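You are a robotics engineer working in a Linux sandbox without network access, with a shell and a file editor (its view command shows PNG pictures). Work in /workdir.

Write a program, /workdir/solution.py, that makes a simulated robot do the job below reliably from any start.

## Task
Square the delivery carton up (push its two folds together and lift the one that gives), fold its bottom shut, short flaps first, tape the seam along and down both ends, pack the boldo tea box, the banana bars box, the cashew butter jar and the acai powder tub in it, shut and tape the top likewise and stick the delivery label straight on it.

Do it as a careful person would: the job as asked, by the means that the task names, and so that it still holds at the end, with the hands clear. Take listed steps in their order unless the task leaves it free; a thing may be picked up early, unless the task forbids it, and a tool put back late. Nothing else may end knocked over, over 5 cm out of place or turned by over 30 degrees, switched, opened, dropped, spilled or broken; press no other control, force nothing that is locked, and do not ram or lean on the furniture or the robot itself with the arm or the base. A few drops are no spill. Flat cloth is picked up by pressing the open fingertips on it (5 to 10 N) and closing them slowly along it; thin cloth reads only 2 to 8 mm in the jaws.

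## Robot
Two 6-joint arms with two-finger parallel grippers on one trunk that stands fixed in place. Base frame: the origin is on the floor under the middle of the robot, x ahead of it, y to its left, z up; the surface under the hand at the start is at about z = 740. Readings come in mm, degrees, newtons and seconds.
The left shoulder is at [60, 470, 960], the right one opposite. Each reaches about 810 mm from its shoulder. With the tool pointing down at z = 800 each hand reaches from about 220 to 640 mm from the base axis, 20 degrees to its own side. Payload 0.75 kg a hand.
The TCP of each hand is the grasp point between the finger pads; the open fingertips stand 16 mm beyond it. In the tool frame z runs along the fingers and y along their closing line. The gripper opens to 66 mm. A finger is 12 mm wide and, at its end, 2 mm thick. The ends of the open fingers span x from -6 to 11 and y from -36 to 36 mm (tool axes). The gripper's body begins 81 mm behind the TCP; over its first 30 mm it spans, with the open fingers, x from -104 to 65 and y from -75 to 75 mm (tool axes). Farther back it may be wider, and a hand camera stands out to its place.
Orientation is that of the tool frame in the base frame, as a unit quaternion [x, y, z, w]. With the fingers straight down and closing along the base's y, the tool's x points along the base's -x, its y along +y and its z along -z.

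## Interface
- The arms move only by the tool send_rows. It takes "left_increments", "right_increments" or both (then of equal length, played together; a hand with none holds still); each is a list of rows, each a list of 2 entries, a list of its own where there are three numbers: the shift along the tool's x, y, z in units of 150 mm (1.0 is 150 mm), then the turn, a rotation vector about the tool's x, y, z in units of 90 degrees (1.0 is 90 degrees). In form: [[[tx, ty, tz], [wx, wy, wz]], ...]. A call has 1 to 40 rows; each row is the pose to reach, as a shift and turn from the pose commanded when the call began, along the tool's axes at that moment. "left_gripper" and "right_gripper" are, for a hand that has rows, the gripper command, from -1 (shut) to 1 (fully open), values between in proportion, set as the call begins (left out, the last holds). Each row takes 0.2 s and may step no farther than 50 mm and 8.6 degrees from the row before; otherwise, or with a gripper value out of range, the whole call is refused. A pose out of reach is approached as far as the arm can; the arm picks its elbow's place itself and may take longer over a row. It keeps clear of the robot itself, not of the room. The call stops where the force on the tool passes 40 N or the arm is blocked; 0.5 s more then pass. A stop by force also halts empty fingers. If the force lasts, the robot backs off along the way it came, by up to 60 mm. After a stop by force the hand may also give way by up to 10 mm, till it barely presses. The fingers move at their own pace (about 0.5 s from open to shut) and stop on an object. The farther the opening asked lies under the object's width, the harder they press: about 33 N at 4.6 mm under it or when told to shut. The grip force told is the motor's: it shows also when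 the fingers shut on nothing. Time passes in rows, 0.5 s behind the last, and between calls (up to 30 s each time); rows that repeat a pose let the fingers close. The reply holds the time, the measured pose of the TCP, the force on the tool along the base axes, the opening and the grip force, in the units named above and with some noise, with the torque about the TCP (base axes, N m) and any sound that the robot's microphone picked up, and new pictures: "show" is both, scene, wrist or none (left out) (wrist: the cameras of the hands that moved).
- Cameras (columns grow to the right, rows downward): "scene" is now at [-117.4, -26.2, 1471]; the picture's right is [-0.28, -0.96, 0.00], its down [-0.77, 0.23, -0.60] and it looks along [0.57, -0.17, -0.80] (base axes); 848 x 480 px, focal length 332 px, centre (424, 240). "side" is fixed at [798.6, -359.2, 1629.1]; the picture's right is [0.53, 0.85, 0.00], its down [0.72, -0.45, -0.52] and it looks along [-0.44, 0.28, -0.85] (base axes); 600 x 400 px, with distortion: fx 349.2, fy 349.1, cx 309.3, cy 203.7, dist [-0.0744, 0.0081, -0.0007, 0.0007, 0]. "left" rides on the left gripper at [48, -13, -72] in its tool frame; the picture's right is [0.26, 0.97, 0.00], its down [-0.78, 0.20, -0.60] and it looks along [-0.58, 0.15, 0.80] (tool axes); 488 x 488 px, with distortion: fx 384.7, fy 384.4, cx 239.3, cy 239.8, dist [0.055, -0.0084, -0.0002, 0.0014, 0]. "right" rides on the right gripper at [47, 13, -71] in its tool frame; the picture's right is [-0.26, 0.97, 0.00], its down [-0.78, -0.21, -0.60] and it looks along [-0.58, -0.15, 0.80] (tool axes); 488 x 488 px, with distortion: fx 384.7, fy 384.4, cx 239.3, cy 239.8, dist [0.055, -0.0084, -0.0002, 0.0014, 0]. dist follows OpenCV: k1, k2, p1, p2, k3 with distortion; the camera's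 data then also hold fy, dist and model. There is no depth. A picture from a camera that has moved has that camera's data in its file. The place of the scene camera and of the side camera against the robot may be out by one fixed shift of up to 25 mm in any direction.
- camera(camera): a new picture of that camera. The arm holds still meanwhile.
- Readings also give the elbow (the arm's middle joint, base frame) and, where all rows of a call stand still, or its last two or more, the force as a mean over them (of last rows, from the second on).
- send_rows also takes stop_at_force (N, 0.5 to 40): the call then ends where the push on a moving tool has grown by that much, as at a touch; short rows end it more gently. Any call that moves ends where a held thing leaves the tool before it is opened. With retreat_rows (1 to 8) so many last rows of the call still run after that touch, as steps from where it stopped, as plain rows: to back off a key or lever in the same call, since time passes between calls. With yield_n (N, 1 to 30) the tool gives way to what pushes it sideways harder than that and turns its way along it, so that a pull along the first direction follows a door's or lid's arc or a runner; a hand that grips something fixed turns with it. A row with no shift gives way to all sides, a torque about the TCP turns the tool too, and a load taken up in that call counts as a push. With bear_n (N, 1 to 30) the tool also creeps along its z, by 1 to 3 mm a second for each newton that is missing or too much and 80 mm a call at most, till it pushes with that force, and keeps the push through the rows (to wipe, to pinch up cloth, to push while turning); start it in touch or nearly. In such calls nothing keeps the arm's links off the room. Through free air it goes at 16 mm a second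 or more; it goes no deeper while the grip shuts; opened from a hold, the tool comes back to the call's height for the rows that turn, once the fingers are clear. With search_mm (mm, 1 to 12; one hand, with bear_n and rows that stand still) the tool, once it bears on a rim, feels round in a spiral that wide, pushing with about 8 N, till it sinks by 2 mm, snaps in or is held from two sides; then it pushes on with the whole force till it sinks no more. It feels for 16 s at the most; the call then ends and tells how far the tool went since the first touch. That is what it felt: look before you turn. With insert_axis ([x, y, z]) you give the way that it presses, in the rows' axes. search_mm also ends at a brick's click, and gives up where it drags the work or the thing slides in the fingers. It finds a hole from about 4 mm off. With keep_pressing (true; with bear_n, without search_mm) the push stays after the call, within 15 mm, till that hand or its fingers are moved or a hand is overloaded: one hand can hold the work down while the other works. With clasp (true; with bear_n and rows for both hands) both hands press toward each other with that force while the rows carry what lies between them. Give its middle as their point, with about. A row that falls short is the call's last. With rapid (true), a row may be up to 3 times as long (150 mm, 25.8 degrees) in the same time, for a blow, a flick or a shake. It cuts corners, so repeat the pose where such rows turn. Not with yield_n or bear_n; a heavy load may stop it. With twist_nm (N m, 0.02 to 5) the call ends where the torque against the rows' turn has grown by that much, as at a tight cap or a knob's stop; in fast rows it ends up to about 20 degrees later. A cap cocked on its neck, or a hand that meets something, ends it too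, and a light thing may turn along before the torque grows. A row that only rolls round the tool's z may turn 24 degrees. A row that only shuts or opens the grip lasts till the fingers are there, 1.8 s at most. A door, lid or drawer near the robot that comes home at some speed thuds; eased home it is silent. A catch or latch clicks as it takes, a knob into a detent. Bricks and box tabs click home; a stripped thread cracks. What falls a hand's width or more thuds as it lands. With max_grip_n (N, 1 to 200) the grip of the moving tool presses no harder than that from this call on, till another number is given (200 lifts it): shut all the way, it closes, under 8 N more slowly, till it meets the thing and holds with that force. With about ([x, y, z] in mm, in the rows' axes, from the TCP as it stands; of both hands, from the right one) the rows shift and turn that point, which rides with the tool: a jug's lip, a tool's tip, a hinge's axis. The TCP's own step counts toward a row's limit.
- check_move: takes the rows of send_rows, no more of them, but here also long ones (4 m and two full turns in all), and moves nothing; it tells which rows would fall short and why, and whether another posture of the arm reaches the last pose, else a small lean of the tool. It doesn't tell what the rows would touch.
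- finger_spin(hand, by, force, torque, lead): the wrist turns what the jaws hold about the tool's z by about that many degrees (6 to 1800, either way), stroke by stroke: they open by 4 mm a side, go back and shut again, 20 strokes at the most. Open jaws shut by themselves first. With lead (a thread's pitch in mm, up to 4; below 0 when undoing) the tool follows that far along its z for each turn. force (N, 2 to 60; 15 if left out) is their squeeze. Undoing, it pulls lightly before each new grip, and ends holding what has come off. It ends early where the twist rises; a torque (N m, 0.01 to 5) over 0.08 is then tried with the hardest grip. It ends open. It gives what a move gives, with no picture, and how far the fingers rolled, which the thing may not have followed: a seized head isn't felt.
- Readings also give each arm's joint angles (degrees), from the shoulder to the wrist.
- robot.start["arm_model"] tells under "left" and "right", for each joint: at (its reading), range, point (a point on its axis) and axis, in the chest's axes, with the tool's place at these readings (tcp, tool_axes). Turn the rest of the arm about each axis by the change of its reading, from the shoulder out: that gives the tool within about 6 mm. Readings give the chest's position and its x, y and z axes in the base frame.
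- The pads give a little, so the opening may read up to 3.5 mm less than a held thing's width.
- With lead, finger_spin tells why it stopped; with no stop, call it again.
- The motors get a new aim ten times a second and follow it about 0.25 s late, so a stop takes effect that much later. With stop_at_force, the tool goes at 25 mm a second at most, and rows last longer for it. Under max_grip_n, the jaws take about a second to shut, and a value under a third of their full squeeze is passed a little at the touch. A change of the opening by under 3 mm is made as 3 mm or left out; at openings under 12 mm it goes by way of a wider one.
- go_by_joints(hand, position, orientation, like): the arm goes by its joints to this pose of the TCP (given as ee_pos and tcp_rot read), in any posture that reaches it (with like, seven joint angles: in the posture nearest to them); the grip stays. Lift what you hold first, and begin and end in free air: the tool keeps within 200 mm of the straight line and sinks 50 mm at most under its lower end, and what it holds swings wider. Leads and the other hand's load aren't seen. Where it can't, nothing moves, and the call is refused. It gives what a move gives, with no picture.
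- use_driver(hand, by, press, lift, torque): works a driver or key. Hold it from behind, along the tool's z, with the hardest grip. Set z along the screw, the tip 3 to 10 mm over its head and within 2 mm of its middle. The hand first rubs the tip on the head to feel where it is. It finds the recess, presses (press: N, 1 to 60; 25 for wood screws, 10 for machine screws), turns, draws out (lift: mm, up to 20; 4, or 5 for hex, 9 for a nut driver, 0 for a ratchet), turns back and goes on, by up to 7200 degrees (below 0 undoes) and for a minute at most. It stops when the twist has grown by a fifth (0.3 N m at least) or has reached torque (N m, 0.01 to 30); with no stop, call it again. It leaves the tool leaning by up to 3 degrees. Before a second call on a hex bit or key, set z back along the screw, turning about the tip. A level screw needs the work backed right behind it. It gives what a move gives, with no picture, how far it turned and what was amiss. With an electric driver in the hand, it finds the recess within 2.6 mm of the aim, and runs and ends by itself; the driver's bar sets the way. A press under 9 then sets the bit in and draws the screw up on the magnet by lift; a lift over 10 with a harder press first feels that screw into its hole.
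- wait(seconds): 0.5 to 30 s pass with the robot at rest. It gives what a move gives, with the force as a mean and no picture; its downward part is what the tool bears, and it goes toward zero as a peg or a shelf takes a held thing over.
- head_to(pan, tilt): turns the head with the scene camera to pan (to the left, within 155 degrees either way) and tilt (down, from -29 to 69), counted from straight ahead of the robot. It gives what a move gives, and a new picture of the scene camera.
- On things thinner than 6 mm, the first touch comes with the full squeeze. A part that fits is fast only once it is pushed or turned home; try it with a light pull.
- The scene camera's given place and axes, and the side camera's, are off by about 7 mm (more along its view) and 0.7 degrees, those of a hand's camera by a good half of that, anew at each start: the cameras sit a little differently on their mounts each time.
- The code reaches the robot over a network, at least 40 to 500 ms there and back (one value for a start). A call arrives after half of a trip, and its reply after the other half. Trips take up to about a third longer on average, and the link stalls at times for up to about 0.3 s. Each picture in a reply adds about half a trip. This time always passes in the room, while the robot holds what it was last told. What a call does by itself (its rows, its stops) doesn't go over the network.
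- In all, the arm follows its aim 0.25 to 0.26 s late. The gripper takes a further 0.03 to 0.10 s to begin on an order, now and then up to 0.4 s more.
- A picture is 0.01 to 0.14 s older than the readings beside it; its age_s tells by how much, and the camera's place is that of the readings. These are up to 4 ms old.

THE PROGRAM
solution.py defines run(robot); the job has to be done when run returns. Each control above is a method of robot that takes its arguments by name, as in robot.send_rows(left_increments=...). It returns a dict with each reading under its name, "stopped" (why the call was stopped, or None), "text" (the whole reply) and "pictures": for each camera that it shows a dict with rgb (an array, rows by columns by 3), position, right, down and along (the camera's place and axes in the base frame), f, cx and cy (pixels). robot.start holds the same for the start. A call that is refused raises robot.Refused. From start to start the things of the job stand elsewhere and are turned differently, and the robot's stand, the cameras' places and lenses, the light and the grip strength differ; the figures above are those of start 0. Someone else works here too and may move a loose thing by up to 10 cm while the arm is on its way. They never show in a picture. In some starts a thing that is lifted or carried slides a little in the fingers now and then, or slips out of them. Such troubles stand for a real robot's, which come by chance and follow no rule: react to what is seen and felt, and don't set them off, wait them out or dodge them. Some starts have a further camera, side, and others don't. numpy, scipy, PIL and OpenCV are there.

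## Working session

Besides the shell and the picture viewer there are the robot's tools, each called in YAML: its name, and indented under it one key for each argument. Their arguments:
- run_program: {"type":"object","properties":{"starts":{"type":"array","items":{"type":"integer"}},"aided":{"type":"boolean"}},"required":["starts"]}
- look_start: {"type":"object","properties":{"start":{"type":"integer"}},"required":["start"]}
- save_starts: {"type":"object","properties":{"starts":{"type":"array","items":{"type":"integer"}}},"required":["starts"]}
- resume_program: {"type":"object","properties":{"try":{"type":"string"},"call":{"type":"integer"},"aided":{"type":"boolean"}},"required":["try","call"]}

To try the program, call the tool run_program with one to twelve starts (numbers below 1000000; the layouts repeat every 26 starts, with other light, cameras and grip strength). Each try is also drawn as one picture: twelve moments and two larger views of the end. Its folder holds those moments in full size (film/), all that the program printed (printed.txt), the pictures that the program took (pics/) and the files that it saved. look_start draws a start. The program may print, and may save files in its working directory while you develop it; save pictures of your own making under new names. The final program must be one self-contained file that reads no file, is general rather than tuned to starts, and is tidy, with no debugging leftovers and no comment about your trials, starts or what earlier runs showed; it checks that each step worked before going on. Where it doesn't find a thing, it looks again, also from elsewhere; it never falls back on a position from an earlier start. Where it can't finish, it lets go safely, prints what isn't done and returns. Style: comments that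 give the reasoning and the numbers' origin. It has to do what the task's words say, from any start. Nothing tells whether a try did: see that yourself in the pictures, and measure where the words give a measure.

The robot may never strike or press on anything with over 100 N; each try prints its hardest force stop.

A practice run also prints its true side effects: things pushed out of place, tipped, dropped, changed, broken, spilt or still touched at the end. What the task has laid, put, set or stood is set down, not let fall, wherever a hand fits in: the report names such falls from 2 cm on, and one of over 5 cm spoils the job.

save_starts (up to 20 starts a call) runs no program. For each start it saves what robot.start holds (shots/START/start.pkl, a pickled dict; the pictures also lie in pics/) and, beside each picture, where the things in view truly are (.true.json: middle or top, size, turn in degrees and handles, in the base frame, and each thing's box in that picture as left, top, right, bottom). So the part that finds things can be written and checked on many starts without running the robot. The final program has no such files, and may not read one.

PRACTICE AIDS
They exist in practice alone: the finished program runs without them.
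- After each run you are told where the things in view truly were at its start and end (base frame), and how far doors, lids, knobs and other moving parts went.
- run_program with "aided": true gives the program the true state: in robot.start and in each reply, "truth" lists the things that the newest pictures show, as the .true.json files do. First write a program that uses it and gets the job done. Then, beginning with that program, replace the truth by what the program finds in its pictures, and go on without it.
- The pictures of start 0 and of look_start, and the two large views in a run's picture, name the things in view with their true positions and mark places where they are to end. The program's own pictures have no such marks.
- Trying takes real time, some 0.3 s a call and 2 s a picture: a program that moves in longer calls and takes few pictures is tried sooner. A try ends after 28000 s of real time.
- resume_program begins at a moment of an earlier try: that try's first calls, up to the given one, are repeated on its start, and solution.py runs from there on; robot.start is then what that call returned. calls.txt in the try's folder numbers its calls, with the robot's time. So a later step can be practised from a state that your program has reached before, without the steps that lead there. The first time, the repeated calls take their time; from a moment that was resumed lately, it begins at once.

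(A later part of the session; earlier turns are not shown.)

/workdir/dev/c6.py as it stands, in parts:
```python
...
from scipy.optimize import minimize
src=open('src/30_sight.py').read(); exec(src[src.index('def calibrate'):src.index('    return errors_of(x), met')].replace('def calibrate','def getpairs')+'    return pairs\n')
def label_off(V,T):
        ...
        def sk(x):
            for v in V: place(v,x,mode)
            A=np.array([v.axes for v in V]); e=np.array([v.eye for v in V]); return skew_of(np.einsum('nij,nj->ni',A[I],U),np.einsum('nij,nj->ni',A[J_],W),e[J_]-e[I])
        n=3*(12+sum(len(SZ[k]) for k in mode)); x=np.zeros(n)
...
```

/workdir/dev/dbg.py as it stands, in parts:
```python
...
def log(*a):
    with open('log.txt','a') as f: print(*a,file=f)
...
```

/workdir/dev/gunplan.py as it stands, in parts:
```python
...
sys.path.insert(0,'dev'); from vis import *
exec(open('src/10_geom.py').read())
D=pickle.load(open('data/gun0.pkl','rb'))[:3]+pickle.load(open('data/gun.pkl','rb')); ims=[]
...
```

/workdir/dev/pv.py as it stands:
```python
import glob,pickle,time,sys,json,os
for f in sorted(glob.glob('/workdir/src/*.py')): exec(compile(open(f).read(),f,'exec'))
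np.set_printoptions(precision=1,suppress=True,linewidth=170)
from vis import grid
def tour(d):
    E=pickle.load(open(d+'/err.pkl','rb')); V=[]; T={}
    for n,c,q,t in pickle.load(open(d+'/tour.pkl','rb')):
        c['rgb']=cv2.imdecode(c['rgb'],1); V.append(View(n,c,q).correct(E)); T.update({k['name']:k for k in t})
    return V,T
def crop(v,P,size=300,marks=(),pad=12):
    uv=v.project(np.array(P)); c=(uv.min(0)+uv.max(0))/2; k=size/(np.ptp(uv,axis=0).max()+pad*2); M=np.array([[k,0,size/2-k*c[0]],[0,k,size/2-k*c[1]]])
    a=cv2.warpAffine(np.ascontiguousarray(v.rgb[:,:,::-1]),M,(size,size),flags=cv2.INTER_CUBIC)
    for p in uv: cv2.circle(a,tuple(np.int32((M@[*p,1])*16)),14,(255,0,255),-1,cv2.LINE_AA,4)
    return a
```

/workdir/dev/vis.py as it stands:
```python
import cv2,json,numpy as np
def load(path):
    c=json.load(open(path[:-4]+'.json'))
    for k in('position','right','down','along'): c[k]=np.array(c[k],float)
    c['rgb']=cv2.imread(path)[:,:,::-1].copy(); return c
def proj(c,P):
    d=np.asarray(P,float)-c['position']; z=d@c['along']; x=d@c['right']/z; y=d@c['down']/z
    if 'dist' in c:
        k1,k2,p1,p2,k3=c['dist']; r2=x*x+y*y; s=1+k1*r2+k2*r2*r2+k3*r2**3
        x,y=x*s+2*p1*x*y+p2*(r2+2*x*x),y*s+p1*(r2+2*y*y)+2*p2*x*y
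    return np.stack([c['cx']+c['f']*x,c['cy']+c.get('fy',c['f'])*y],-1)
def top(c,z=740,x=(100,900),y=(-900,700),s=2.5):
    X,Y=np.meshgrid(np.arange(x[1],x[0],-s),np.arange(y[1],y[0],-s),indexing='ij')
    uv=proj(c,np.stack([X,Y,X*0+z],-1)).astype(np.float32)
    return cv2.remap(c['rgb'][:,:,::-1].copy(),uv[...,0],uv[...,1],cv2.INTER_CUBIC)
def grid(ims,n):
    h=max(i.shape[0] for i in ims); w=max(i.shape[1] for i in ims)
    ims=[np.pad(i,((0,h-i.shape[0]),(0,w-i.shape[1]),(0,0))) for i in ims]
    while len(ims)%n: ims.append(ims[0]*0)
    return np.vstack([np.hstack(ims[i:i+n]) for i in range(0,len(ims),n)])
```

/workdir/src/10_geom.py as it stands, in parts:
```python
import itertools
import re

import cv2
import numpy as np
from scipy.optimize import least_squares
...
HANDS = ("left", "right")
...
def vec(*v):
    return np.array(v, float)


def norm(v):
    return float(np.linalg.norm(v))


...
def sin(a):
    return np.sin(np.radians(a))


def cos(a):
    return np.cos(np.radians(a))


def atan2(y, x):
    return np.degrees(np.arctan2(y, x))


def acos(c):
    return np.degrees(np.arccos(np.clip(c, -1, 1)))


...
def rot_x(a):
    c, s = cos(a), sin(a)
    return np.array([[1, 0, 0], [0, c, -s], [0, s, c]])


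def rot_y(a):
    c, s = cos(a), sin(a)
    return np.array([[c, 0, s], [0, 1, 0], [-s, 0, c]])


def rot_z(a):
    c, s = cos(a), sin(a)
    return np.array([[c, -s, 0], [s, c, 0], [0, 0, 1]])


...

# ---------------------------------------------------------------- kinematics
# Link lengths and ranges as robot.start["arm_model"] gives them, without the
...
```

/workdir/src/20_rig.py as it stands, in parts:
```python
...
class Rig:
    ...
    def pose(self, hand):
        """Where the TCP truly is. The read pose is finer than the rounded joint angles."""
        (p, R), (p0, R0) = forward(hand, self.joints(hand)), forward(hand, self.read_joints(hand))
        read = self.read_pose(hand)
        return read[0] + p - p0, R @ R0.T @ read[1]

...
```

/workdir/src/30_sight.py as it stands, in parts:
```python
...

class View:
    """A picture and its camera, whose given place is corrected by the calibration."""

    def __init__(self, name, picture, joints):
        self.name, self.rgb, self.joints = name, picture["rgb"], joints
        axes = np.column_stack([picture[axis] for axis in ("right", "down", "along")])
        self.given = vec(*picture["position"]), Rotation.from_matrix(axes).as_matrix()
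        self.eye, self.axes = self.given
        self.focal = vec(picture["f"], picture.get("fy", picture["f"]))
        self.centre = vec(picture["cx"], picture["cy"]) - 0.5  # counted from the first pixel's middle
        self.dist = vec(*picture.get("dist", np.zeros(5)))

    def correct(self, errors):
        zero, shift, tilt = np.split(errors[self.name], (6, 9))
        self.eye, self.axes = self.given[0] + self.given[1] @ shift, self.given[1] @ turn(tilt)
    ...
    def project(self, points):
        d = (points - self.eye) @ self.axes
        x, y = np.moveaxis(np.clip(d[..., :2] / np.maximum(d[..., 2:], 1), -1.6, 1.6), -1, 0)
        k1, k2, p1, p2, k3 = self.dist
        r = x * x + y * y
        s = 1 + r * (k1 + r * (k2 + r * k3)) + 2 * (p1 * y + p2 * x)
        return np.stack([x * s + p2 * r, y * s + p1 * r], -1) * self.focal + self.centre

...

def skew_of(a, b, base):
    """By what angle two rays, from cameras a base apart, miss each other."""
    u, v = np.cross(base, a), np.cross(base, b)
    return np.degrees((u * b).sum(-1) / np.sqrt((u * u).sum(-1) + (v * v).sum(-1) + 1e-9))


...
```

```bash
cd /workdir && cat > /tmp/a.py <<'E'
import sys; sys.path.insert(0,'/workdir/dev')
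from pv import *
ims=[]
for s in (0,9,12,14):
    V,T=tour(f'/workdir/runs/073_start{s}')
    ims.append(V[-1].rgb[:,:,::-1])
cv2.imwrite('/workdir/v/a.png',grid(ims,2))
for k,t in T.items(): print(t)
E
rm -f v/a.png; python3 /tmp/a.py; cat dev/lay.py; nproc; free -g
```

```text
{'name': 'delivery carton', 'centre': [494.0, -122.0, 742.0], 'size': [220.0, 101.0, 4.0], 'yaw': -87.0, 'tilt': 0, 'foot_top_z': [740.0, 743.0]}
{'name': 'boldo tea box', 'centre': [350.0, 119.0, 770.0], 'size': [100.0, 50.0, 60.0], 'yaw': -76.0, 'tilt': 0, 'foot_top_z': [740.0, 800.0]}
{'name': 'delivery carton inside', 'top': [449.0, -124.0, 818.0], 'size': [208.0, 138.0], 'yaw': -87.0}
{'name': 'banana bars box', 'centre': [516.0, 120.0, 761.0], 'size': [100.0, 45.0, 42.0], 'yaw': -158.0, 'tilt': 0, 'foot_top_z': [740.0, 782.0]}
{'name': 'cashew butter jar', 'centre': [456.0, 366.0, 773.0], 'size': [54.0, 54.0, 66.0], 'yaw': -75.0, 'tilt': 0, 'foot_top_z': [740.0, 806.0]}
{'name': 'acai powder tub', 'centre': [441.0, 256.0, 777.0], 'size': [52.0, 52.0, 75.0], 'yaw': 126.0, 'tilt': 0, 'foot_top_z': [740.0, 815.0]}
{'name': 'delivery label', 'centre': [661.0, 174.0, 815.0], 'size': [76.0, 114.0, 0.0], 'yaw': -67.0, 'tilt': 0, 'foot_top_z': [814.0, 816.0]}
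{'name': 'delivery carton left wall', 'centre': [492.0, -87.0, 748.0], 'moves': 'turns', 'axis': [-1.0, -0.05, 0.0], 'pivot': [496.0, -162.0, 749.0], 'now': 2.0, 'shut_open': [90.0, 0.0]}
{'name': 'delivery carton left top flap', 'centre': [577.0, -83.0, 748.0], 'handles': [[606.0, -81.0, 748.0]], 'moves': 'turns', 'axis': [-0.05, 1.0, -0.03], 'pivot': [538.0, -85.0, 748.0], 'now': 0.0, 'shut_open': [90.0, 0.0]}
{'name': 'delivery carton left bottom flap', 'centre': [407.0, -91.0, 748.0], 'handles': [[378.0, -117.0, 749.0]], 'moves': 'turns', 'axis': [0.05, -1.0, 0.03], 'pivot': [445.0, -89.0, 748.0], 'now': 0.0, 'shut_open': [90.0, 0.0]}
{'name': 'label feeder', 'centre': [685.0, 184.0, 777.0], 'size': [120.0, 118.0, 75.0], 'yaw': -67.0, 'tilt': 0, 'foot_top_z': [740.0, 815.0]}
{'name': 'delivery carton front top flap', 'centre': [582.0, -117.0, 742.0], 'handles': [[612.0, -116.0, 742.0]], 'moves': 'turns', 'axis': [0.05, -1.0, 0.0], 'pivot': [544.0, -119.0, 742.0], 'now': 0.0, 'shut_open': [90.0, 0.0]}
{'name': 'delivery carton front bottom flap', 'centre': [405.0, -126.0, 742.0], 'handles': [[373.0, -92.0, 742.0]], 'moves': 'turns', 'axis': [-0.05, 1.0, 0.0], 'pivot': [443.0, -125.0, 742.0], 'now': 0.0, 'shut_open': [90.0, 0.0]}
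{'name': 'delivery carton back wall', 'centre': [501.0, -272.0, 751.0], 'moves': 'turns', 'axis': [-1.0, -0.05, 0.0], 'pivot': [507.0, -382.0, 749.0], 'now': 178.0, 'shut_open': [90.0, 0.0]}
{'name': 'delivery carton back top flap', 'centre': [590.0, -267.0, 751.0], 'handles': [[620.0, -266.0, 751.0]], 'moves': 'turns', 'axis': [-0.05, 1.0, 0.0], 'pivot': [552.0, -269.0, 751.0], 'now': 0.0, 'shut_open': [90.0, 0.0]}
{'name': 'delivery carton back bottom flap', 'centre': [412.0, -276.0, 751.0], 'handles': [[385.0, -313.0, 751.0]], 'moves': 'turns', 'axis': [0.05, -1.0, 0.0], 'pivot': [451.0, -274.0, 751.0], 'now': 0.0, 'shut_open': [90.0, 0.0]}
{'name': 'delivery carton right top flap', 'centre': [588.0, -302.0, 744.0], 'handles': [[618.0, -301.0, 744.0]], 'moves': 'turns', 'axis': [0.05, -1.0, 0.03], 'pivot': [550.0, -304.0, 744.0], 'now': -0.0, 'shut_open': [90.0, 0.0]}
{'name': 'delivery carton right bottom flap', 'centre': [418.0, -311.0, 744.0], 'handles': [[387.0, -289.0, 744.0]], 'moves': 'turns', 'axis': [-0.05, 1.0, -0.03], 'pivot': [456.0, -309.0, 744.0], 'now': -0.0, 'shut_open': [90.0, 0.0]}
{'name': 'delivery carton right wall', 'centre': [503.0, -307.0, 744.0], 'moves': 'turns', 'axis': [-1.0, -0.05, 0.0], 'pivot': [499.0, -232.0, 743.0], 'now': 2.0, 'shut_open': [90.0, 0.0]}
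{'name': 'green tape gun', 'centre': [635.0, -517.0, 769.0], 'size': [307.0, 125.0, 58.0], 'yaw': 19.0, 'tilt': 0, 'foot_top_z': [740.0, 798.0], 'handles': [[552.0, -564.0, 769.0]]}
import json,glob,sys,numpy as np,cv2
sys.path.insert(0,'dev'); from vis import *
ims=[]
for s in range(26):
    c=load(f'shots/{s}/pics/000_scene.png'); k=6.5
    a=top(c,740,(100,850),(-850,600),k); a=(a*.6+90).astype(np.uint8); T={}
    for f in glob.glob(f'shots/{s}/pics/*.true.json'):
        for t in json.load(open(f))['things']: T[t['name']]=t
    px=lambda p:(int((600-p[1])/k),int((850-p[0])/k))
    def box(c,sz,yaw,col):
        R=np.array([[np.cos(np.radians(yaw)),np.sin(np.radians(yaw))],[-np.sin(np.radians(yaw)),np.cos(np.radians(yaw))]])
        cv2.polylines(a,[np.array([px(np.array(c[:2])+np.array([i*sz[0]/2,j*sz[1]/2])@R) for i,j in((1,1),(1,-1),(-1,-1),(-1,1))])],True,col,1)
    for n,t in T.items():
        if 'size' in t and 'centre' in t and 'carton' not in n: box(t['centre'],t['size'],t['yaw'],(0,0,255) if 'lab' in n or 'leaf' in n else (255,0,0))
    for x in(200,400,600):
        for y in(-400,-200,0,200,400): cv2.circle(a,px((x,y)),1,(0,0,0) if y else (0,160,0),-1)
    cv2.putText(a,str(s),(2,12),0,.45,(255,0,255),1); ims.append(np.pad(a,((1,1),(1,1),(0,0))))
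cv2.imwrite('v/a.png',cv2.resize(grid(ims,4),None,fx=1.6,fy=1.6))
2
               total        used        free      shared  buff/cache   available
Mem:               3           0           3           0           0           3
Swap:              0           0           0
```

View /workdir/v/a.png

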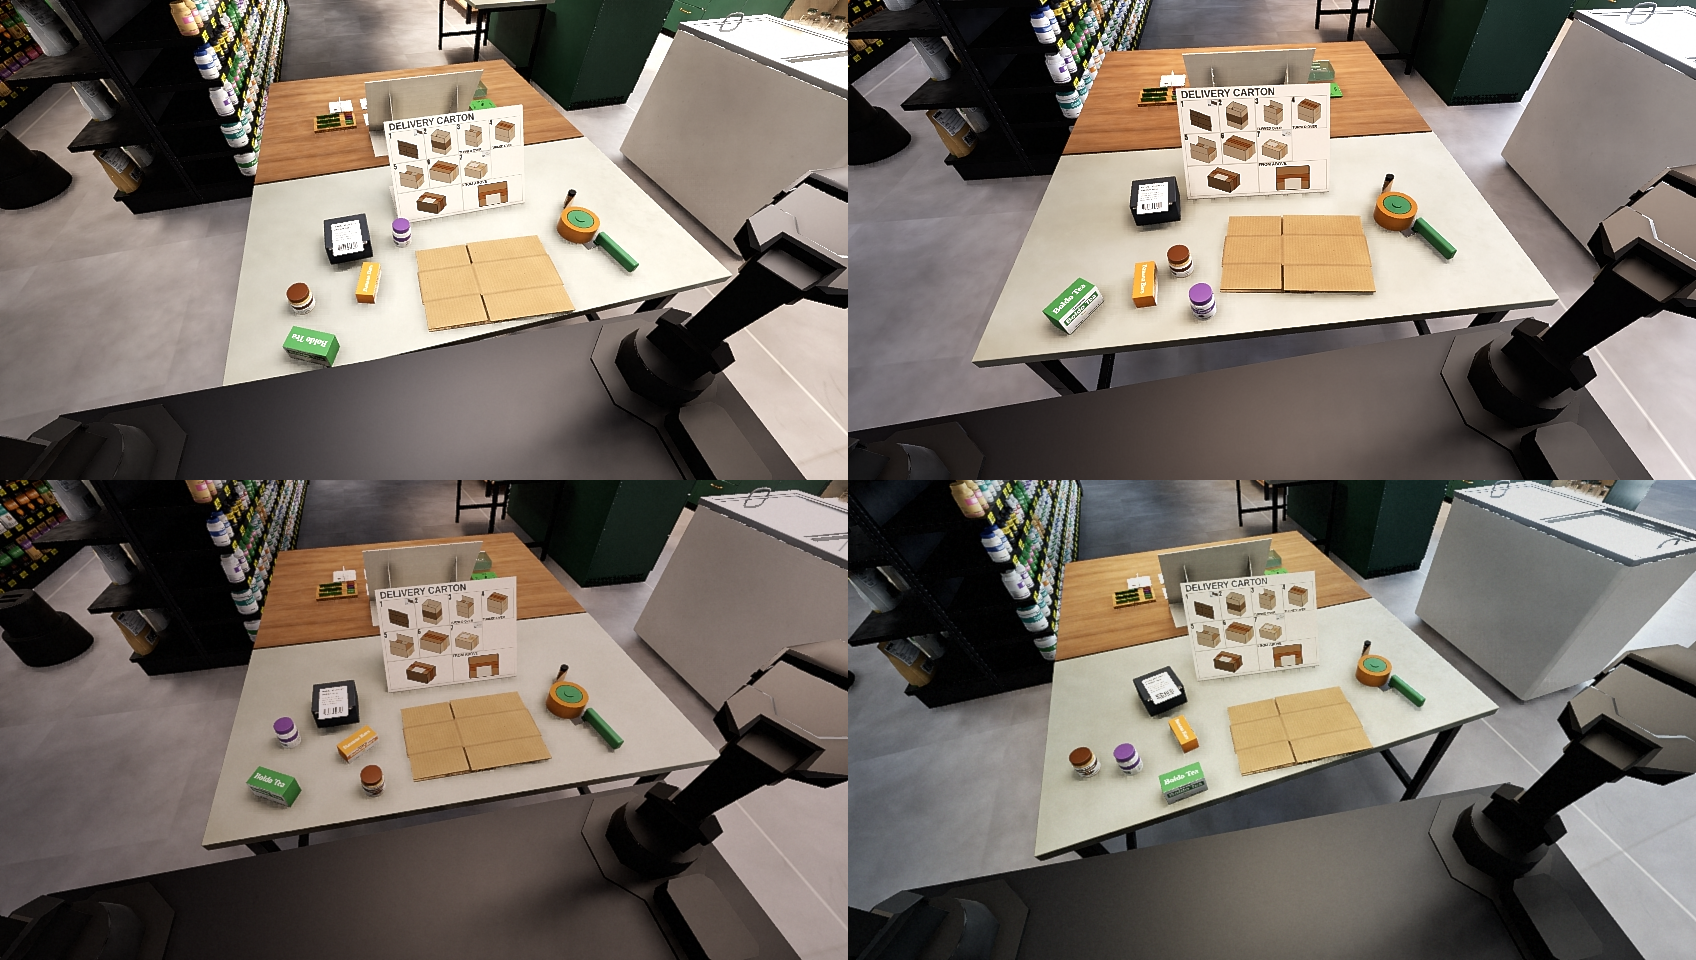

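```bash
cd /workdir && rm -f v/a.png; python3 dev/lay.py; python3 -c "
import cv2; print(cv2.imread('v/a.png').shape)"
```

```text
(1322, 1446, 3)
```

View /workdir/v/a.png

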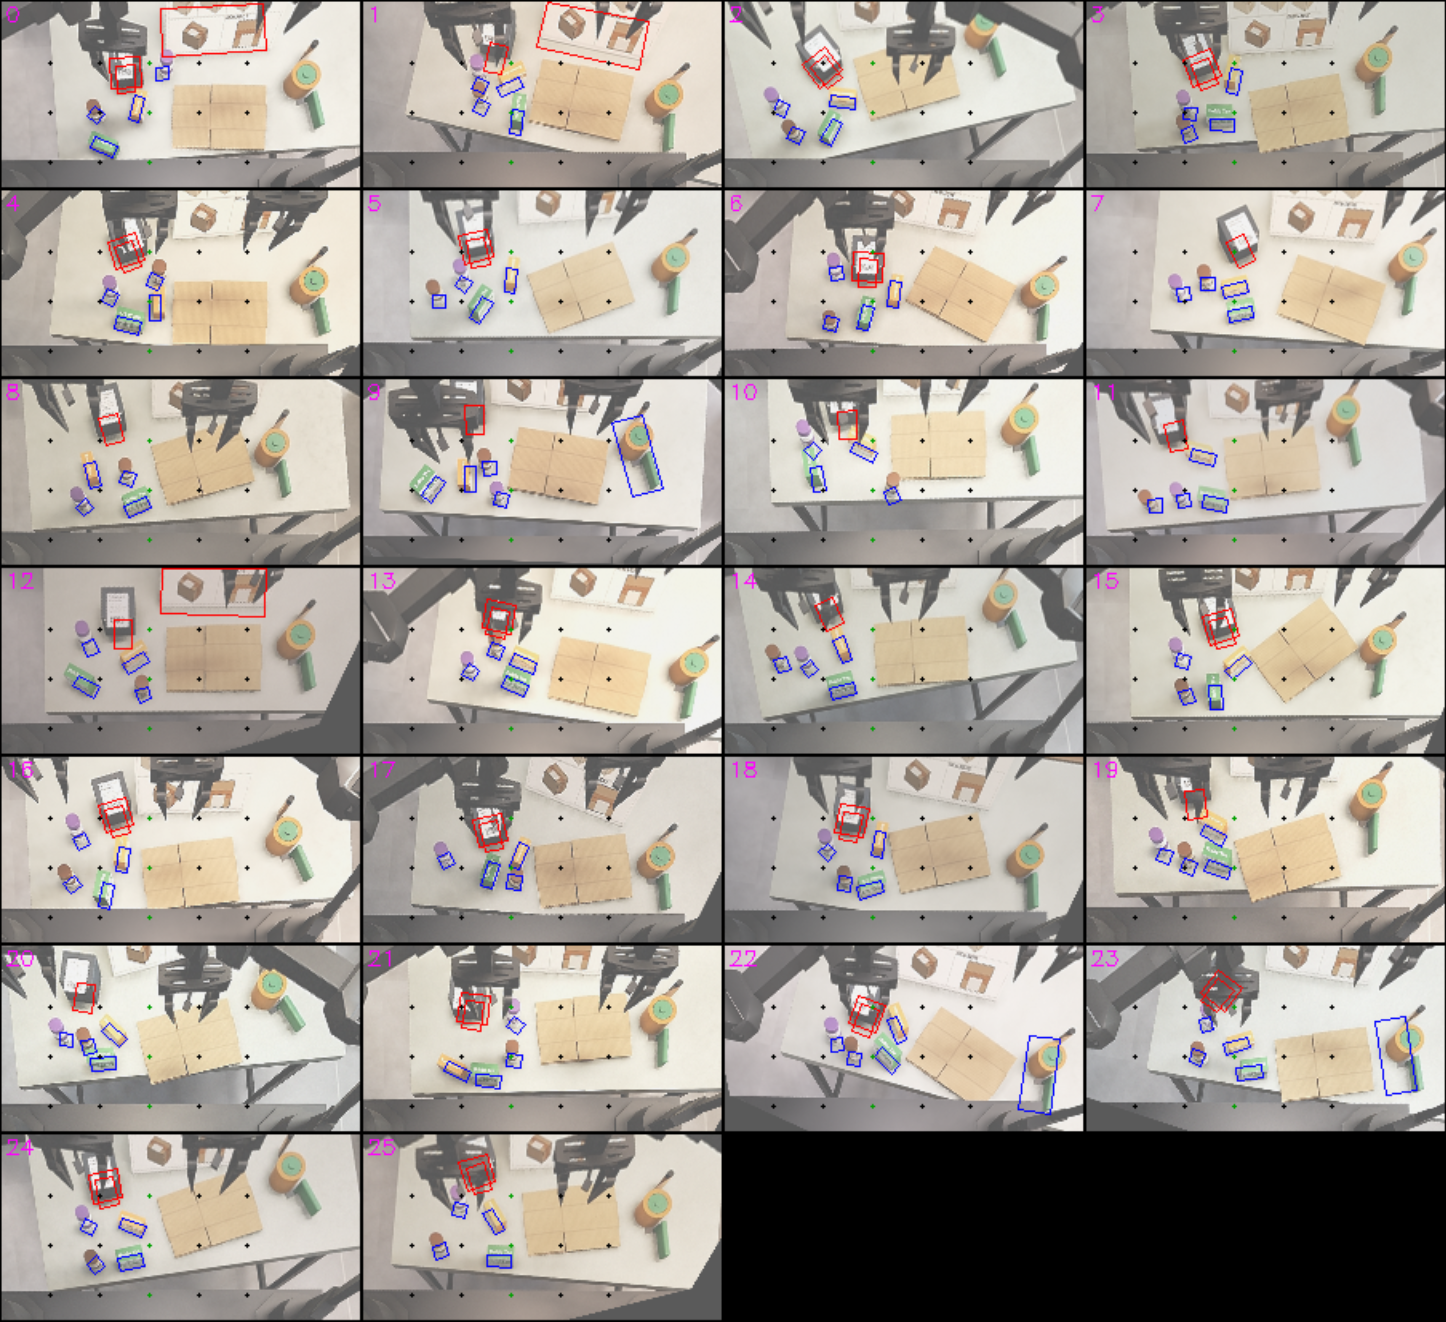

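```bash
cd /workdir
cat > /tmp/a.py <<'E'
import sys; sys.path.insert(0,'/workdir/dev')
from pv import *
np.set_printoptions(precision=2)
C={}
def add(v,T):
    g=np.stack(np.meshgrid(np.arange(380,720,10.),np.arange(-700,400,10.),[740.]),-1).reshape(-1,3)
    def px(P):
        uv=np.round(v.project(P)).astype(int); ok=(uv>=0).all(1)&(uv<v.rgb.shape[1::-1]).all(1); return v.rgb[uv[ok,1],uv[ok,0]].astype(float)
    t=px(g)
    if len(t)<200: return
    t=t[t.min(1)>np.percentile(t.min(1),50)]; W=np.median(t,0); C.setdefault('white',[]).append(W)
    for n,k in T.items():
        if 'size' in k and 'centre' in k and 'leaf' not in n:
            c=vec(*k['centre'])+Z*k['size'][2]/2; R=rot_z(k['yaw']); L=[(n,c,12)]
            if 'gun' in n: L=[('handle',vec(*k['handles'][0])+5*Z,4),('roll',c+R@vec(35,9+42,0),3)]
            for n,c,r in L:
                p=px(c+np.random.uniform(-r,r,(60,3))*[1,1,0])
                if len(p)>50:
                    l=np.log((np.median(p,0)+16)/(W+16)); C.setdefault(n,[]).append([l.mean(),l[0]-l[2],l[1]-(l[0]+l[2])/2])
for nm in('scene','left','right'):
  C={}
  for s in (0,9,12,14,17,22):
    V,T=tour(f'/workdir/runs/073_start{s}')
    for v in V:
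        if v.name==nm: add(v,T)
  if nm=='scene':
   for s in range(26):
    st=pickle.load(open(f'/workdir/shots/{s}/start.pkl','rb')); T={t['name']:t for t in json.load(open(f'/workdir/shots/{s}/pics/000_scene.true.json'))['things']}
    add(View('scene',st['pictures']['scene'],None),T)
    for n,t in T.items():
        if 'leaf' in n: print(s,t)
  print(nm)
  for n,c in C.items(): print('  ',n,len(c),*np.percentile(c,[10,50,90],axis=0).T)
V,T=tour('/workdir/runs/073_start0'); ims=[]
for n in('green tape gun','label feeder','cashew butter jar','acai powder tub','boldo tea box'):
    t=T[n]; P=[vec(*t['centre'])+rot_z(t['yaw'])@(vec(*t['size'])/2*k) for k in itertools.product((-1,1),repeat=3)]
    ims.append(crop(V[-1],P,300))
    vs=[v for v in V[:20] if (v.project(np.array(P))>0).all() and (v.project(np.array(P))<488).all()]; vs.sort(key=lambda v:norm(v.eye-P[0]))
    ims+=[crop(v,P,300) for v in vs[:2]]
cv2.imwrite('/workdir/v/a.png',grid(ims,5))
E
rm -f v/a.png; python3 /tmp/a.py
```

```text
0 {'name': 'leaflet', 'centre': [736.0, -259.0, 873.0], 'size': [420.0, 193.0, 265.0], 'yaw': -87.0, 'tilt': 0, 'foot_top_z': [740.0, 1005.0], 'box': [340, 61, 492, 190]}
1 {'name': 'leaflet', 'centre': [715.0, -333.0, 873.0], 'size': [420.0, 193.0, 265.0], 'yaw': -102.0, 'tilt': 0, 'foot_top_z': [740.0, 1005.0], 'box': [398, 117, 530, 212]}
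12 {'name': 'leaflet', 'centre': [755.0, -261.0, 873.0], 'size': [420.0, 193.0, 265.0], 'yaw': -91.0, 'tilt': 0, 'foot_top_z': [740.0, 1005.0], 'box': [514, 134, 689, 264]}
scene
   white 38 [199.8 234.5 249.3] [194.  227.5 242.6] [179.1 208.  232. ]
   delivery carton 32 [-0.37 -0.25 -0.21] [0.4  0.48 0.56] [0.06 0.07 0.09]
   boldo tea box 38 [-0.6  -0.42 -0.29] [-0.05 -0.03  0.02] [0.23 0.38 0.49]
   banana bars box 38 [-0.35 -0.25 -0.16] [0.46 0.74 0.97] [0.12 0.19 0.25]
   cashew butter jar 38 [-1.3  -1.02 -0.79] [0.93 1.05 1.12] [-0.06 -0.04 -0.02]
   acai powder tub 38 [-0.6  -0.48 -0.36] [-0.21 -0.18 -0.13] [-0.54 -0.5  -0.43]
   delivery label 38 [-1.47  0.06  0.15] [-0.11 -0.06  0.11] [-0.04 -0.02 -0.01]
   label feeder 28 [-1.94  0.06  0.15] [-0.09 -0.06  0.12] [-0.03 -0.02  0.  ]
   handle 15 [-1.33 -0.69 -0.39] [-0.16 -0.12 -0.1 ] [0.29 0.38 0.52]
   roll 15 [-0.89 -0.48 -0.42] [-0.07  0.49  1.17] [0.2  0.29 0.38]
left
   white 60 [175.8 202.5 229.2] [168.  192.5 216.1] [149.8 173.  202.3]
   delivery carton 44 [-0.63 -0.29 -0.24] [0.01 0.52 0.57] [0.   0.06 0.07]
   acai powder tub 34 [-0.63 -0.45 -0.26] [-0.25 -0.22 -0.17] [-0.54 -0.5  -0.36]
   banana bars box 47 [-0.35 -0.25 -0.14] [0.52 0.84 1.11] [0.09 0.16 0.22]
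   delivery label 46 [-0.48  0.16  0.25] [-0.11 -0.07 -0.02] [-0.03 -0.02 -0.01]
   label feeder 46 [-0.81  0.18  0.25] [-0.12 -0.07 -0.02] [-0.03 -0.02 -0.  ]
   boldo tea box 22 [-1.59 -0.38 -0.17] [-0.1  -0.06 -0.02] [-0.02  0.31  0.46]
   cashew butter jar 25 [-1.15 -0.85 -0.34] [0.18 0.66 1.  ] [-0.1  -0.07 -0.04]
   roll 24 [-0.68 -0.03  0.25] [-0.22 -0.11  0.1 ] [-0.03 -0.    0.18]
   handle 10 [-1.58 -1.5  -1.42] [-0.18 -0.13 -0.1 ] [0.49 0.51 0.54]
right
   white 60 [201.9 218.  234.1] [196.9 212.  233. ] [175.  194.5 215. ]
   delivery carton 39 [-1.57 -0.22 -0.18] [0.02 0.45 0.51] [-0.03  0.07  0.09]
   acai powder tub 24 [-1.07 -0.38 -0.31] [-0.24 -0.18 -0.03] [-0.5  -0.46 -0.03]
   delivery label 48 [0.08 0.16 0.21] [-0.13 -0.09 -0.05] [-0.03 -0.01 -0.  ]
   label feeder 49 [0.09 0.16 0.21] [-0.13 -0.09 -0.05] [-0.03 -0.02 -0.  ]
   banana bars box 40 [-0.32 -0.22 -0.15] [0.57 0.79 0.99] [0.15 0.21 0.24]
   cashew butter jar 15 [-1.   -0.91 -0.78] [0.88 0.98 1.08] [-0.07 -0.05 -0.02]
   roll 9 [-2.3  -0.76 -0.47] [-0.2   0.08  1.25] [-0.02  0.25  0.49]
   boldo tea box 8 [-1.1  -0.36 -0.26] [-0.14 -0.06 -0.03] [-0.03  0.38  0.47]
```

View /workdir/v/a.png

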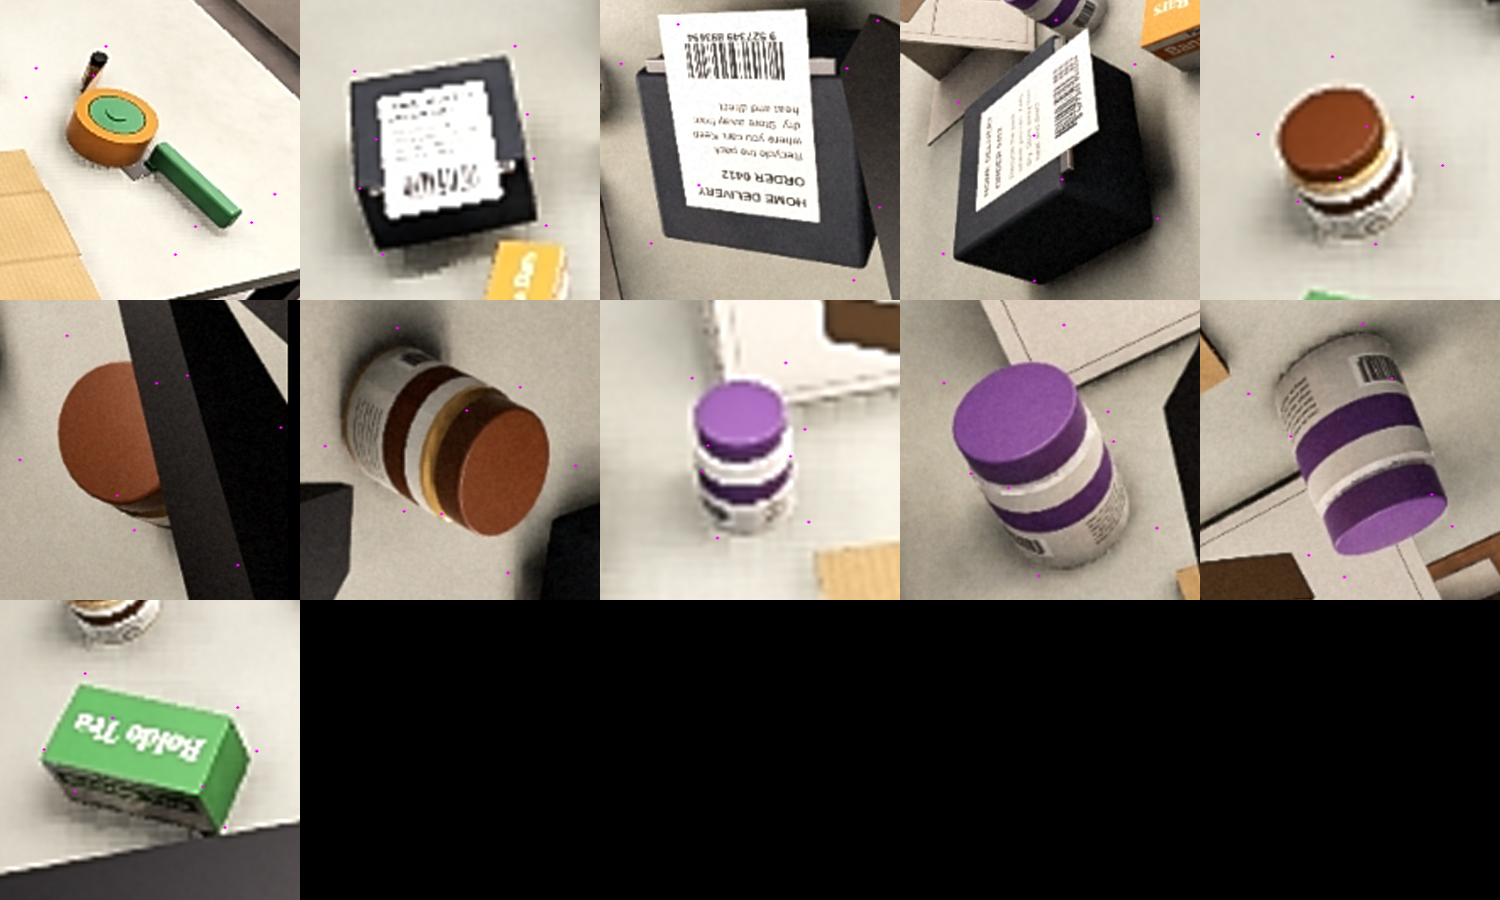

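```bash
cd /workdir && mkdir -p old && cp -r src old/src_v1 && python3 - <<'E'
import re
s=open('src/10_geom.py').read()
s=s.replace("import itertools\nimport re\n","import itertools\nimport re\nfrom collections import namedtuple\nfrom functools import cached_property\n")
s=s.replace('''# ---------------------------------------------------------------- kinematics''','''# A thing's shape is a list of parts: boxes, or cylinders round their z. The colour is that of the +z face.
Part = namedtuple("Part", "middle axes half colour round", defaults=(None, False))


def block(middle, size, colour=None, axes=np.eye(3)):
    return Part(vec(*middle), axes, vec(*size) / 2, colour)


def drum(middle, radius, height, colour=None):
    return Part(vec(*middle), np.eye(3), vec(radius, radius, height / 2), colour, True)


def placed(parts, pose):
    return [Part(pose[0] + pose[1] @ part.middle, pose[1] @ part.axes, *part[2:]) for part in parts]


def stacked(parts):
    """The parts' middles, axes and half sizes, each as one array."""
    return [np.array([part[k] for part in parts]) for k in range(3)]


def gaps_to(points, parts):
    """Each point's distance from the nearest part; below 0 inside."""
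    middle, axes, half = stacked(parts)
    local = (points - middle[:, None]) @ axes
    drums = [part.round for part in parts]
    local[drums, :, 0], local[drums, :, 1] = np.hypot(local[drums, :, 0], local[drums, :, 1]), 0
    out = np.abs(local) - half[:, None]
    return (np.linalg.norm(np.maximum(out, 0), axis=2) + np.minimum(out.max(2), 0)).min(0)


# ---------------------------------------------------------------- kinematics''')
open('src/10_geom.py','w').write(s)
s=open('src/30_sight.py').read()
s=s.replace('''        self.dist = vec(*picture.get("dist", np.zeros(5)))
''','''        self.dist = vec(*picture.get("dist", np.zeros(5)))
        self.arms = np.full(self.rgb.shape[:2], np.inf, np.float32)  # how far off an arm is, where one shows
        self.white = np.zeros(3)
''')
s=s.replace('''

def skew_of''','''
    def cover(self, middles, radii):
        """Mark what the arms, given as spheres, hide."""
        depth = (middles - self.eye) @ self.axes[:, 2]
        far = np.linalg.norm(middles - self.eye, axis=1)
        for k in np.argsort(-far):
            if depth[k] > 0.45 * far[k]:
                size = (1.15 * radii[k] + 2) * self.focal[0] * far[k] / depth[k] ** 2
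                cv2.circle(self.arms, self.project(middles[k]).astype(int).tolist(), int(size + 2), far[k], -1)

    def shows(self, points, parts=()):
        """Which points are in the picture, and neither behind an arm nor behind one of the parts."""
        seen = look_up(self.arms, self.project(points)) > np.linalg.norm(points - self.eye, axis=-1) + 15
        if parts:
            middle, axes, half = stacked(parts)
            half[[part.round for part in parts], :2] *= 0.7  # the box inside a cylinder
            start = (self.eye - middle[:, None]) @ axes
            ray = (points - self.eye) @ axes + 1e-9
            half = np.maximum(half - 0.7, 0.01)[:, None] * np.sign(ray)
            enter, leave = ((-half - start) / ray).max(2), ((half - start) / ray).min(2)
            seen &= ~(enter < np.minimum(leave, 0.998)).any(0)
        return seen

    @cached_property
    def tones(self):
        """Brightness, red against blue, green against both; as logarithms, so that shade shifts only the first."""
        logs = np.log(cv2.GaussianBlur(np.float32(self.rgb), None, 1.5 if self.name in HANDS else 0.7) + 16)
        return cv2.transform(logs, np.float32([[1 / 3] * 3, [1, 0, -1], [-0.5, 1, -0.5]]))

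    @cached_property
    def contrast(self):
        """The picture in shades that put an edge where it truly is, colour counting for more than shadow."""
        blurred = cv2.GaussianBlur(np.float32(self.rgb), None, 1.5 if self.name in HANDS else 0.6)
        return cv2.transform(blurred, np.float32([[0.25] * 3, [1, 0, -1], [-0.7, 1.4, -0.7]]))

    @cached_property
    def grain(self):
        """The cosine and sine of twice the angle of the edges' normal; faint or tangled edges count little."""
        gx, gy = (cv2.Sobel(self.contrast, -1, *order) / 8 for order in ((1, 0), (0, 1)))
        xx, yy, xy = (gx * gx).sum(2), (gy * gy).sum(2), (gx * gy).sum(2)
        field = np.dstack([xx - yy, 2 * xy]) / (xx + yy + 40)[..., None]
        return cv2.GaussianBlur(field, None, 3.0 if self.name in HANDS else 1.0)

    def likeness(self, points, colour):
        """From 0 to 1, how like a colour the picture is at points. Bright light pales the strong colours."""
        colour = vec(*COLOURS[colour])
        off = (look_up(self.tones, self.project(points)) - self.white - colour) / (vec(0.3, 0.1, 0.06) + abs(colour) / 4)
        return np.exp(-0.5 * (off * off).sum(-1))


def look_up(image, pixels):
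    """An image's values at pixels; 0 outside it."""
    u, v = np.moveaxis(np.rint(pixels).astype(int), -1, 0)
    inside = (u > 2) & (v > 2) & (u < image.shape[1] - 3) & (v < image.shape[0] - 3)
    values = image[v * inside, u * inside]
    values[~inside] = 0
    return values


def skew_of''')
s=s.replace('''

class View:''','''
# The tones of things less the table's, measured in pictures under many lights.
COLOURS = {"white": (0, -0.03, 0), "card": (-0.35, 0.52, 0.07), "green": (-0.5, -0.06, 0.4),
           "yellow": (-0.25, 0.85, 0.2), "brown": (-1, 1.03, -0.04), "purple": (-0.48, -0.18, -0.5),
           "orange": (-0.45, 1.1, 0.2), "black": (-1.7, -0.08, -0.02)}


class View:''')
open('src/30_sight.py','w').write(s)
E
cat > src/35_fit.py <<'E'
# ------------------------------------------------- finding shapes in pictures
def edge_marks(parts, eye, step):
    """Marks on the edges that face an eye: each one's part, and its place and direction in that part's axes."""
    marks = []
    for index, part in enumerate(parts):
        e, half = (eye - part.middle) @ part.axes, part.half
        if part.round:
            a = np.linspace(0, 360, max(12, int(6.3 * half[0] / step)), endpoint=False)
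            out = np.c_[cos(a), sin(a), 0 * a]
            for end in (-1, 1):
                keep = out[(out @ e > half[0]) | (end * e[2] > half[2])]
                marks.append((index, keep * half[0] + end * half[2] * Z, keep @ rot_z(90)))
                side = rot_z(atan2(e[1], e[0]) + end * acos(half[0] / norm(e[:2]))) @ X * half[0]
                marks.append((index, side + np.outer(spread(half[2], step), Z), Z))
            continue
        for a, sb, sc in itertools.product(range(3), (-1, 1), (-1, 1)):
            b, c = (a + 1) % 3, (a + 2) % 3
            faces = int(sb * e[b] > half[b]) + int(sc * e[c] > half[c])
            # On a board the inner edge lies too near the outline to be told from it.
            if half[a] > 3 and (faces == 1 or faces == 2 and min(half[b], half[c]) > 3):
                along = spread(half[a], step)
                at = np.empty((len(along), 3))
                at[:, a], at[:, b], at[:, c] = along, sb * half[b], sc * half[c]
                marks.append((index, at, np.eye(3)[a]))
    return (np.concatenate([np.full(len(at), index) for index, at, _ in marks]), np.vstack([m[1] for m in marks]),
            np.vstack([np.broadcast_to(way, at.shape) for _, at, way in marks]))


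def spread(half, step):
    count = max(1, int(2 * half / step))
    return (2 * np.arange(count) + 1 - count) * half / count


def trace(parts, index, at):
    middle, axes, _ = stacked(parts)
    return middle[index] + np.einsum("nij,nj->ni", axes[index], at)


def normals(view, points, ahead):
    way = view.project(ahead) - view.project(points)
    return way[..., ::-1] * (1, -1) / (np.linalg.norm(way, axis=-1, keepdims=True) + 1e-9)


def seen_marks(view, parts, others, step):
    index, at, way = edge_marks(parts, view.eye, step)
    points = trace(parts, index, at)
    seen = view.shows(points, parts + others)
    return index[seen], at[seen], points[seen], normals(view, points, trace(parts, index, at + way))[seen]


def match(view, parts, others, step, shifts=np.zeros((1, 3))):
    """How well a shape's edges and colours agree with a view, at each of some shifts."""
    _, _, points, n = seen_marks(view, parts, others, step)
    wanted = np.c_[n[:, 0] ** 2 - n[:, 1] ** 2, 2 * n[:, 0] * n[:, 1]]
    edges = (look_up(view.grain, view.project(points + shifts[:, None])) * wanted).sum((1, 2))
    return edges / (len(points) + 10)


def paint(view, parts, shifts=np.zeros((1, 3))):
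    """How much of a shape has its colours in a view, at each of some shifts; what an arm hides counts half."""
    scores = []
    for part in parts:
        if part.colour:
            spots = np.array([(0.75 * cos(a), 0.75 * sin(a), 1) for a in range(20, 360, 45)])
            points = part.middle + (spots * part.half * (1 if part.round else (1.15, 1.15, 1))) @ part.axes.T
            points = points + shifts[:, None]
            scores.append(np.where(view.shows(points), view.likeness(points, part.colour), 0.3).mean(1))
    return np.mean(scores, 0)


def snap(view, pixels, n, reach):
    """How far along each normal the best edge within reach (pixels) lies, and how plain it is."""
    t = np.linspace(-1.3, 1.3, 41)
    at = np.float32(pixels[:, None] + (n * reach[:, None])[:, None] * t[:, None])
    slope = np.linalg.norm(np.gradient(cv2.remap(view.contrast, at, None, cv2.INTER_CUBIC), axis=1), axis=2)
    slope = slope / (reach * (t[1] - t[0]))[:, None]
    peaks = np.pad((slope[:, 1:-1] >= slope[:, :-2]) & (slope[:, 1:-1] > slope[:, 2:]), ((0, 0), (1, 1)))
    plain = peaks * slope / (slope + 6)
    best = (plain * np.exp(-1.2 * t * t)).argmax(1)
    return t[best] * reach, plain[np.arange(len(best)), best]


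def fit(shape, state, doubt, views, others, step, reaches=(9, 6, 4)):
    """The state, within its doubt, at which a shape's edges lie on those in the views.

    Also gives the share of the edges in view that were found, and how many marks were.
    """
    steps = np.diag(doubt)[np.flatnonzero(doubt)]
    x = np.zeros(len(steps))
    for reach in reaches:
        parts = shape(state + x @ steps)
        nudged = [shape(state + x @ steps + 0.01 * one) for one in steps]
        rows = []
        for view in views:
            index, at, points, n = seen_marks(view, parts, others, step)
            if len(points):
                pixels, mm = view.project(points), (points - view.eye) @ view.axes[:, 2] / view.focal[0]
                off, plain = snap(view, pixels, n, reach / mm)
                slopes = [((view.project(trace(moved, index, at)) - pixels) * n).sum(1) * mm * 100 for moved in nudged]
                rows.append(np.column_stack([off * mm, plain, *slopes]))
        if not rows:
            return state, 0.0, 0
        rows = np.vstack(rows)
        off, plain, J, dx = rows[:, 0], rows[:, 1], rows[:, 2:], np.zeros(len(x))
        for scale in (reach, reach / 2, reach / 3, reach / 3):
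            weights = plain / (1 + ((off - J @ dx) / scale) ** 2) ** 2 / 6
            dx = np.linalg.solve(J.T * weights @ J + np.eye(len(x)), J.T @ (weights * off) - x)
        x = x + dx
    found = (np.abs(off - J @ dx) < 2.2) & (plain > 0.35)
    return state + x @ steps, found.mean(), found.sum()


def sweep(shape, state, view, others, step, cells, yaws):
    """The few likeliest of the states with these places (x, y) and yaws, best first."""
    tried = []
    for yaw in yaws:
        parts = shape(np.r_[0, 0, state[2], yaw, state[4:]])
        colour = paint(view, parts, np.c_[cells, np.zeros(len(cells))])
        left = np.argsort(-colour)[:max(400, len(cells) // 25)]
        for _ in range(3):  # what shows of the edges is much the same within 150 mm
            if len(left) and colour[left[0]] > 0.5 * colour.max():
                home = cells[left[0]]
                near = np.linalg.norm(cells[left] - home, axis=1) < 150
                group, left = left[near], left[~near]
                shifts = np.c_[cells[group] - home, np.zeros(len(group))]
                score = 0.5 * colour[group] + match(view, placed(parts, (np.r_[home, 0], np.eye(3))), others, step, shifts)
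                tried.append((score.max(), np.r_[cells[group[score.argmax()]], state[2], yaw, state[4:]]))
    return [state for _, state in sorted(tried, key=lambda one: -one[0])[:3]]


def cells_round(middle, half, step):
    return np.stack(np.meshgrid(*(m + spread(h, step) for m, h in zip(middle, np.broadcast_to(half, 2)))), -1).reshape(-1, 2)


E
cat > src/40_carton.py <<'E'
# ---------------------------------------------------------------- the carton
# Its measures, taken from pictures: the creases lie on the inner faces, and the
# short flaps hinge one board lower so that the long ones close over them.
LONG, SHORT, HIGH, BOARD, FLAP, SLOT = 220.0, 150.0, 101.0, 3.5, 76.0, 3.0
FAR, LEFT, NEAR, RIGHT = range(4)  # its sides, with the seam leading away from the robot
FLAT = 2.0                         # the walls' angle as it is delivered


def carton_parts(flaps=(0, 0, 0, 0), other=0, corner=90):
    """Four walls, one end's four flaps and the other end's, each folded in by its angle.

    Axes: along the seam, across it, and out of the first end, from the carton's middle.
    """
    walls, ends = [], ([], [])
    slant = rot_z(corner) @ X * SHORT / 2
    for side, (at, yaw) in enumerate(((X * LONG / 2, corner - 90), (slant, 90), (-X * LONG / 2, corner + 90), (-slant, -90))):
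        long = side % 2
        wide, high = (LONG, HIGH) if long else (SHORT, HIGH - 2 * BOARD)
        wall = rot_z(yaw)
        walls.append(block(at + wall @ X * BOARD / 2, (high, wide, BOARD), "card", wall @ rot_y(90)))
        for parts, end, angle in zip(ends, (wall, wall @ rot_x(180)), (flaps[side], other)):
            flap = end @ rot_y(-angle)
            parts.append(block(at + end @ Z * high / 2 + flap @ vec(BOARD, 0, FLAP) / 2,
                               (FLAP, wide - 2 * SLOT, BOARD), "card", flap @ rot_y(90)))
    return walls + ends[0] + ends[1]


def lying_frame(state):
    """The carton's middle and axes while it lies on a long wall.

    The state: that wall's middle on the table, the yaw of the way to its right end, the walls' angle.
    """
    axes = rot_z(state[3]) @ rot_x(90)
    return state[:3] + Z * BOARD + axes @ rot_z(state[4]) @ X * SHORT / 2, axes


def lying_carton(state):
    return placed(carton_parts(corner=state[4]), lying_frame(state))


E
cat > /tmp/m.py <<'E'
import sys; sys.path.insert(0,'/workdir/dev')
from pv import *
def at(s): return s[:3],rot_z(s[3])
def draw(v,parts,others=[],step=6,size=400):
    return crop(v,seen_marks(v,parts,others,step)[2],size)
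def white(v):
    g=np.c_[cells_round((520,-130),(150,550),10)]; t=look_up(v.tones,v.project(np.c_[g,np.full(len(g),740.)])); return np.median(t[t[:,0]>np.median(t[:,0])],0)
np.set_printoptions(precision=1)
if __name__=='__main__':
  ims=[]
  for s in (0,9,12,14,17,22):
    V,T=tour(f'/workdir/runs/073_start{s}'); v=V[-1]; v.white=white(v); t0=time.time()
    c=sweep(lying_carton,vec(0,0,740,-90,2),v,[],20,cells_round((470,-200),(220,300),8),np.arange(-135,-44,3.))
    t1=time.time(); x,q,n=fit(lying_carton,c[0],vec(10,10,0,4,0),[v],[],10); t2=time.time()
    y,q2,n2=fit(lying_carton,x,vec(10,10,10,4,0),V[:21],[],10,(9,6,4,4)); t3=time.time()
    print(s,x,'%.2f'%q,n,y,'%.2f'%q2,n2,T['delivery carton']['centre'],T['delivery carton']['yaw'],vec(t1-t0,t2-t1,t3-t2))
    for h in HANDS: print('   ',h,fit(lying_carton,y,vec(10,10,10,4,0),[w for w in V if w.name==h],[],10)[0]-y)
    ims.append(draw(v,lying_carton(y)))
    if s<10: ims+=[draw(w,lying_carton(y)) for w in sorted(V[:20],key=lambda w:-len(seen_marks(w,lying_carton(y),[],10)[0]))[:1]]
  cv2.imwrite('/workdir/v/a.png',grid(ims,4))
E
rm -f v/a.png; python3 /tmp/m.py
```

```text
0 [ 381.1 -184.   740.   -92.7    2. ] 0.99 295 [ 380.4 -185.1  738.8  -92.2    2. ] 0.71 1947 [384.0, -190.0, 742.0] -92.0 [2.5 0.  0.3]
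    left [ 0.1 -0.6 -0.4  0.1  0. ]
    right [ 0.   0.  -0.6  0.3  0. ]
9 [ 511.1 -135.2  740.  -101.8    2. ] 0.95 285 [ 510.4 -135.   739.6 -101.4    2. ] 0.73 3127 [510.0, -129.0, 742.0] -101.0 [2.6 0.  0.3]
    left [ 0.1 -0.3 -0.3  0.1  0. ]
    right [-0.3  0.3 -0.5 -0.2  0. ]
12 [ 454.1 -184.6  740.   -89.8    2. ] 0.98 294 [ 455.  -184.9  740.8  -90.3    2. ] 0.69 2525 [457.0, -182.0, 742.0] -91.0 [2.6 0.  0.3]
    left [ 0.7 -0.2 -0.1 -0.2  0. ]
    right [-0.7 -0.9  1.8 -0.6  0. ]
14 [ 494.  -119.6  740.   -87.     2. ] 0.99 300 [ 492.9 -119.4  739.8  -86.8    2. ] 0.70 3141 [494.0, -122.0, 742.0] -87.0 [2.4 0.  0.3]
    left [-0.9  0.3  0.2  0.1  0. ]
    right [ 0.5  0.3 -0.8 -0.   0. ]
17 [ 383.5 -200.9  740.   -83.7    2. ] 1.00 292 [ 381.2 -200.6  743.3  -83.2    2. ] 0.71 1944 [378.0, -207.0, 742.0] -83.0 [2.3 0.  0.2]
    left [-0.1 -1.  -0.   0.1  0. ]
    right [-1.2 -1.   1.9  0.5  0. ]
22 [ 415.5 -286.7  740.  -123.8    2. ] 0.92 258 [ 416.9 -287.4  738.8 -123.9    2. ] 0.69 1599 [422.0, -290.0, 742.0] -124.0 [2.6 0.  0.3]
    left [ 1.4  0.  -0.1 -0.   0. ]
    right [ 0.3 -0.7 -0.4  0.1  0. ]
```

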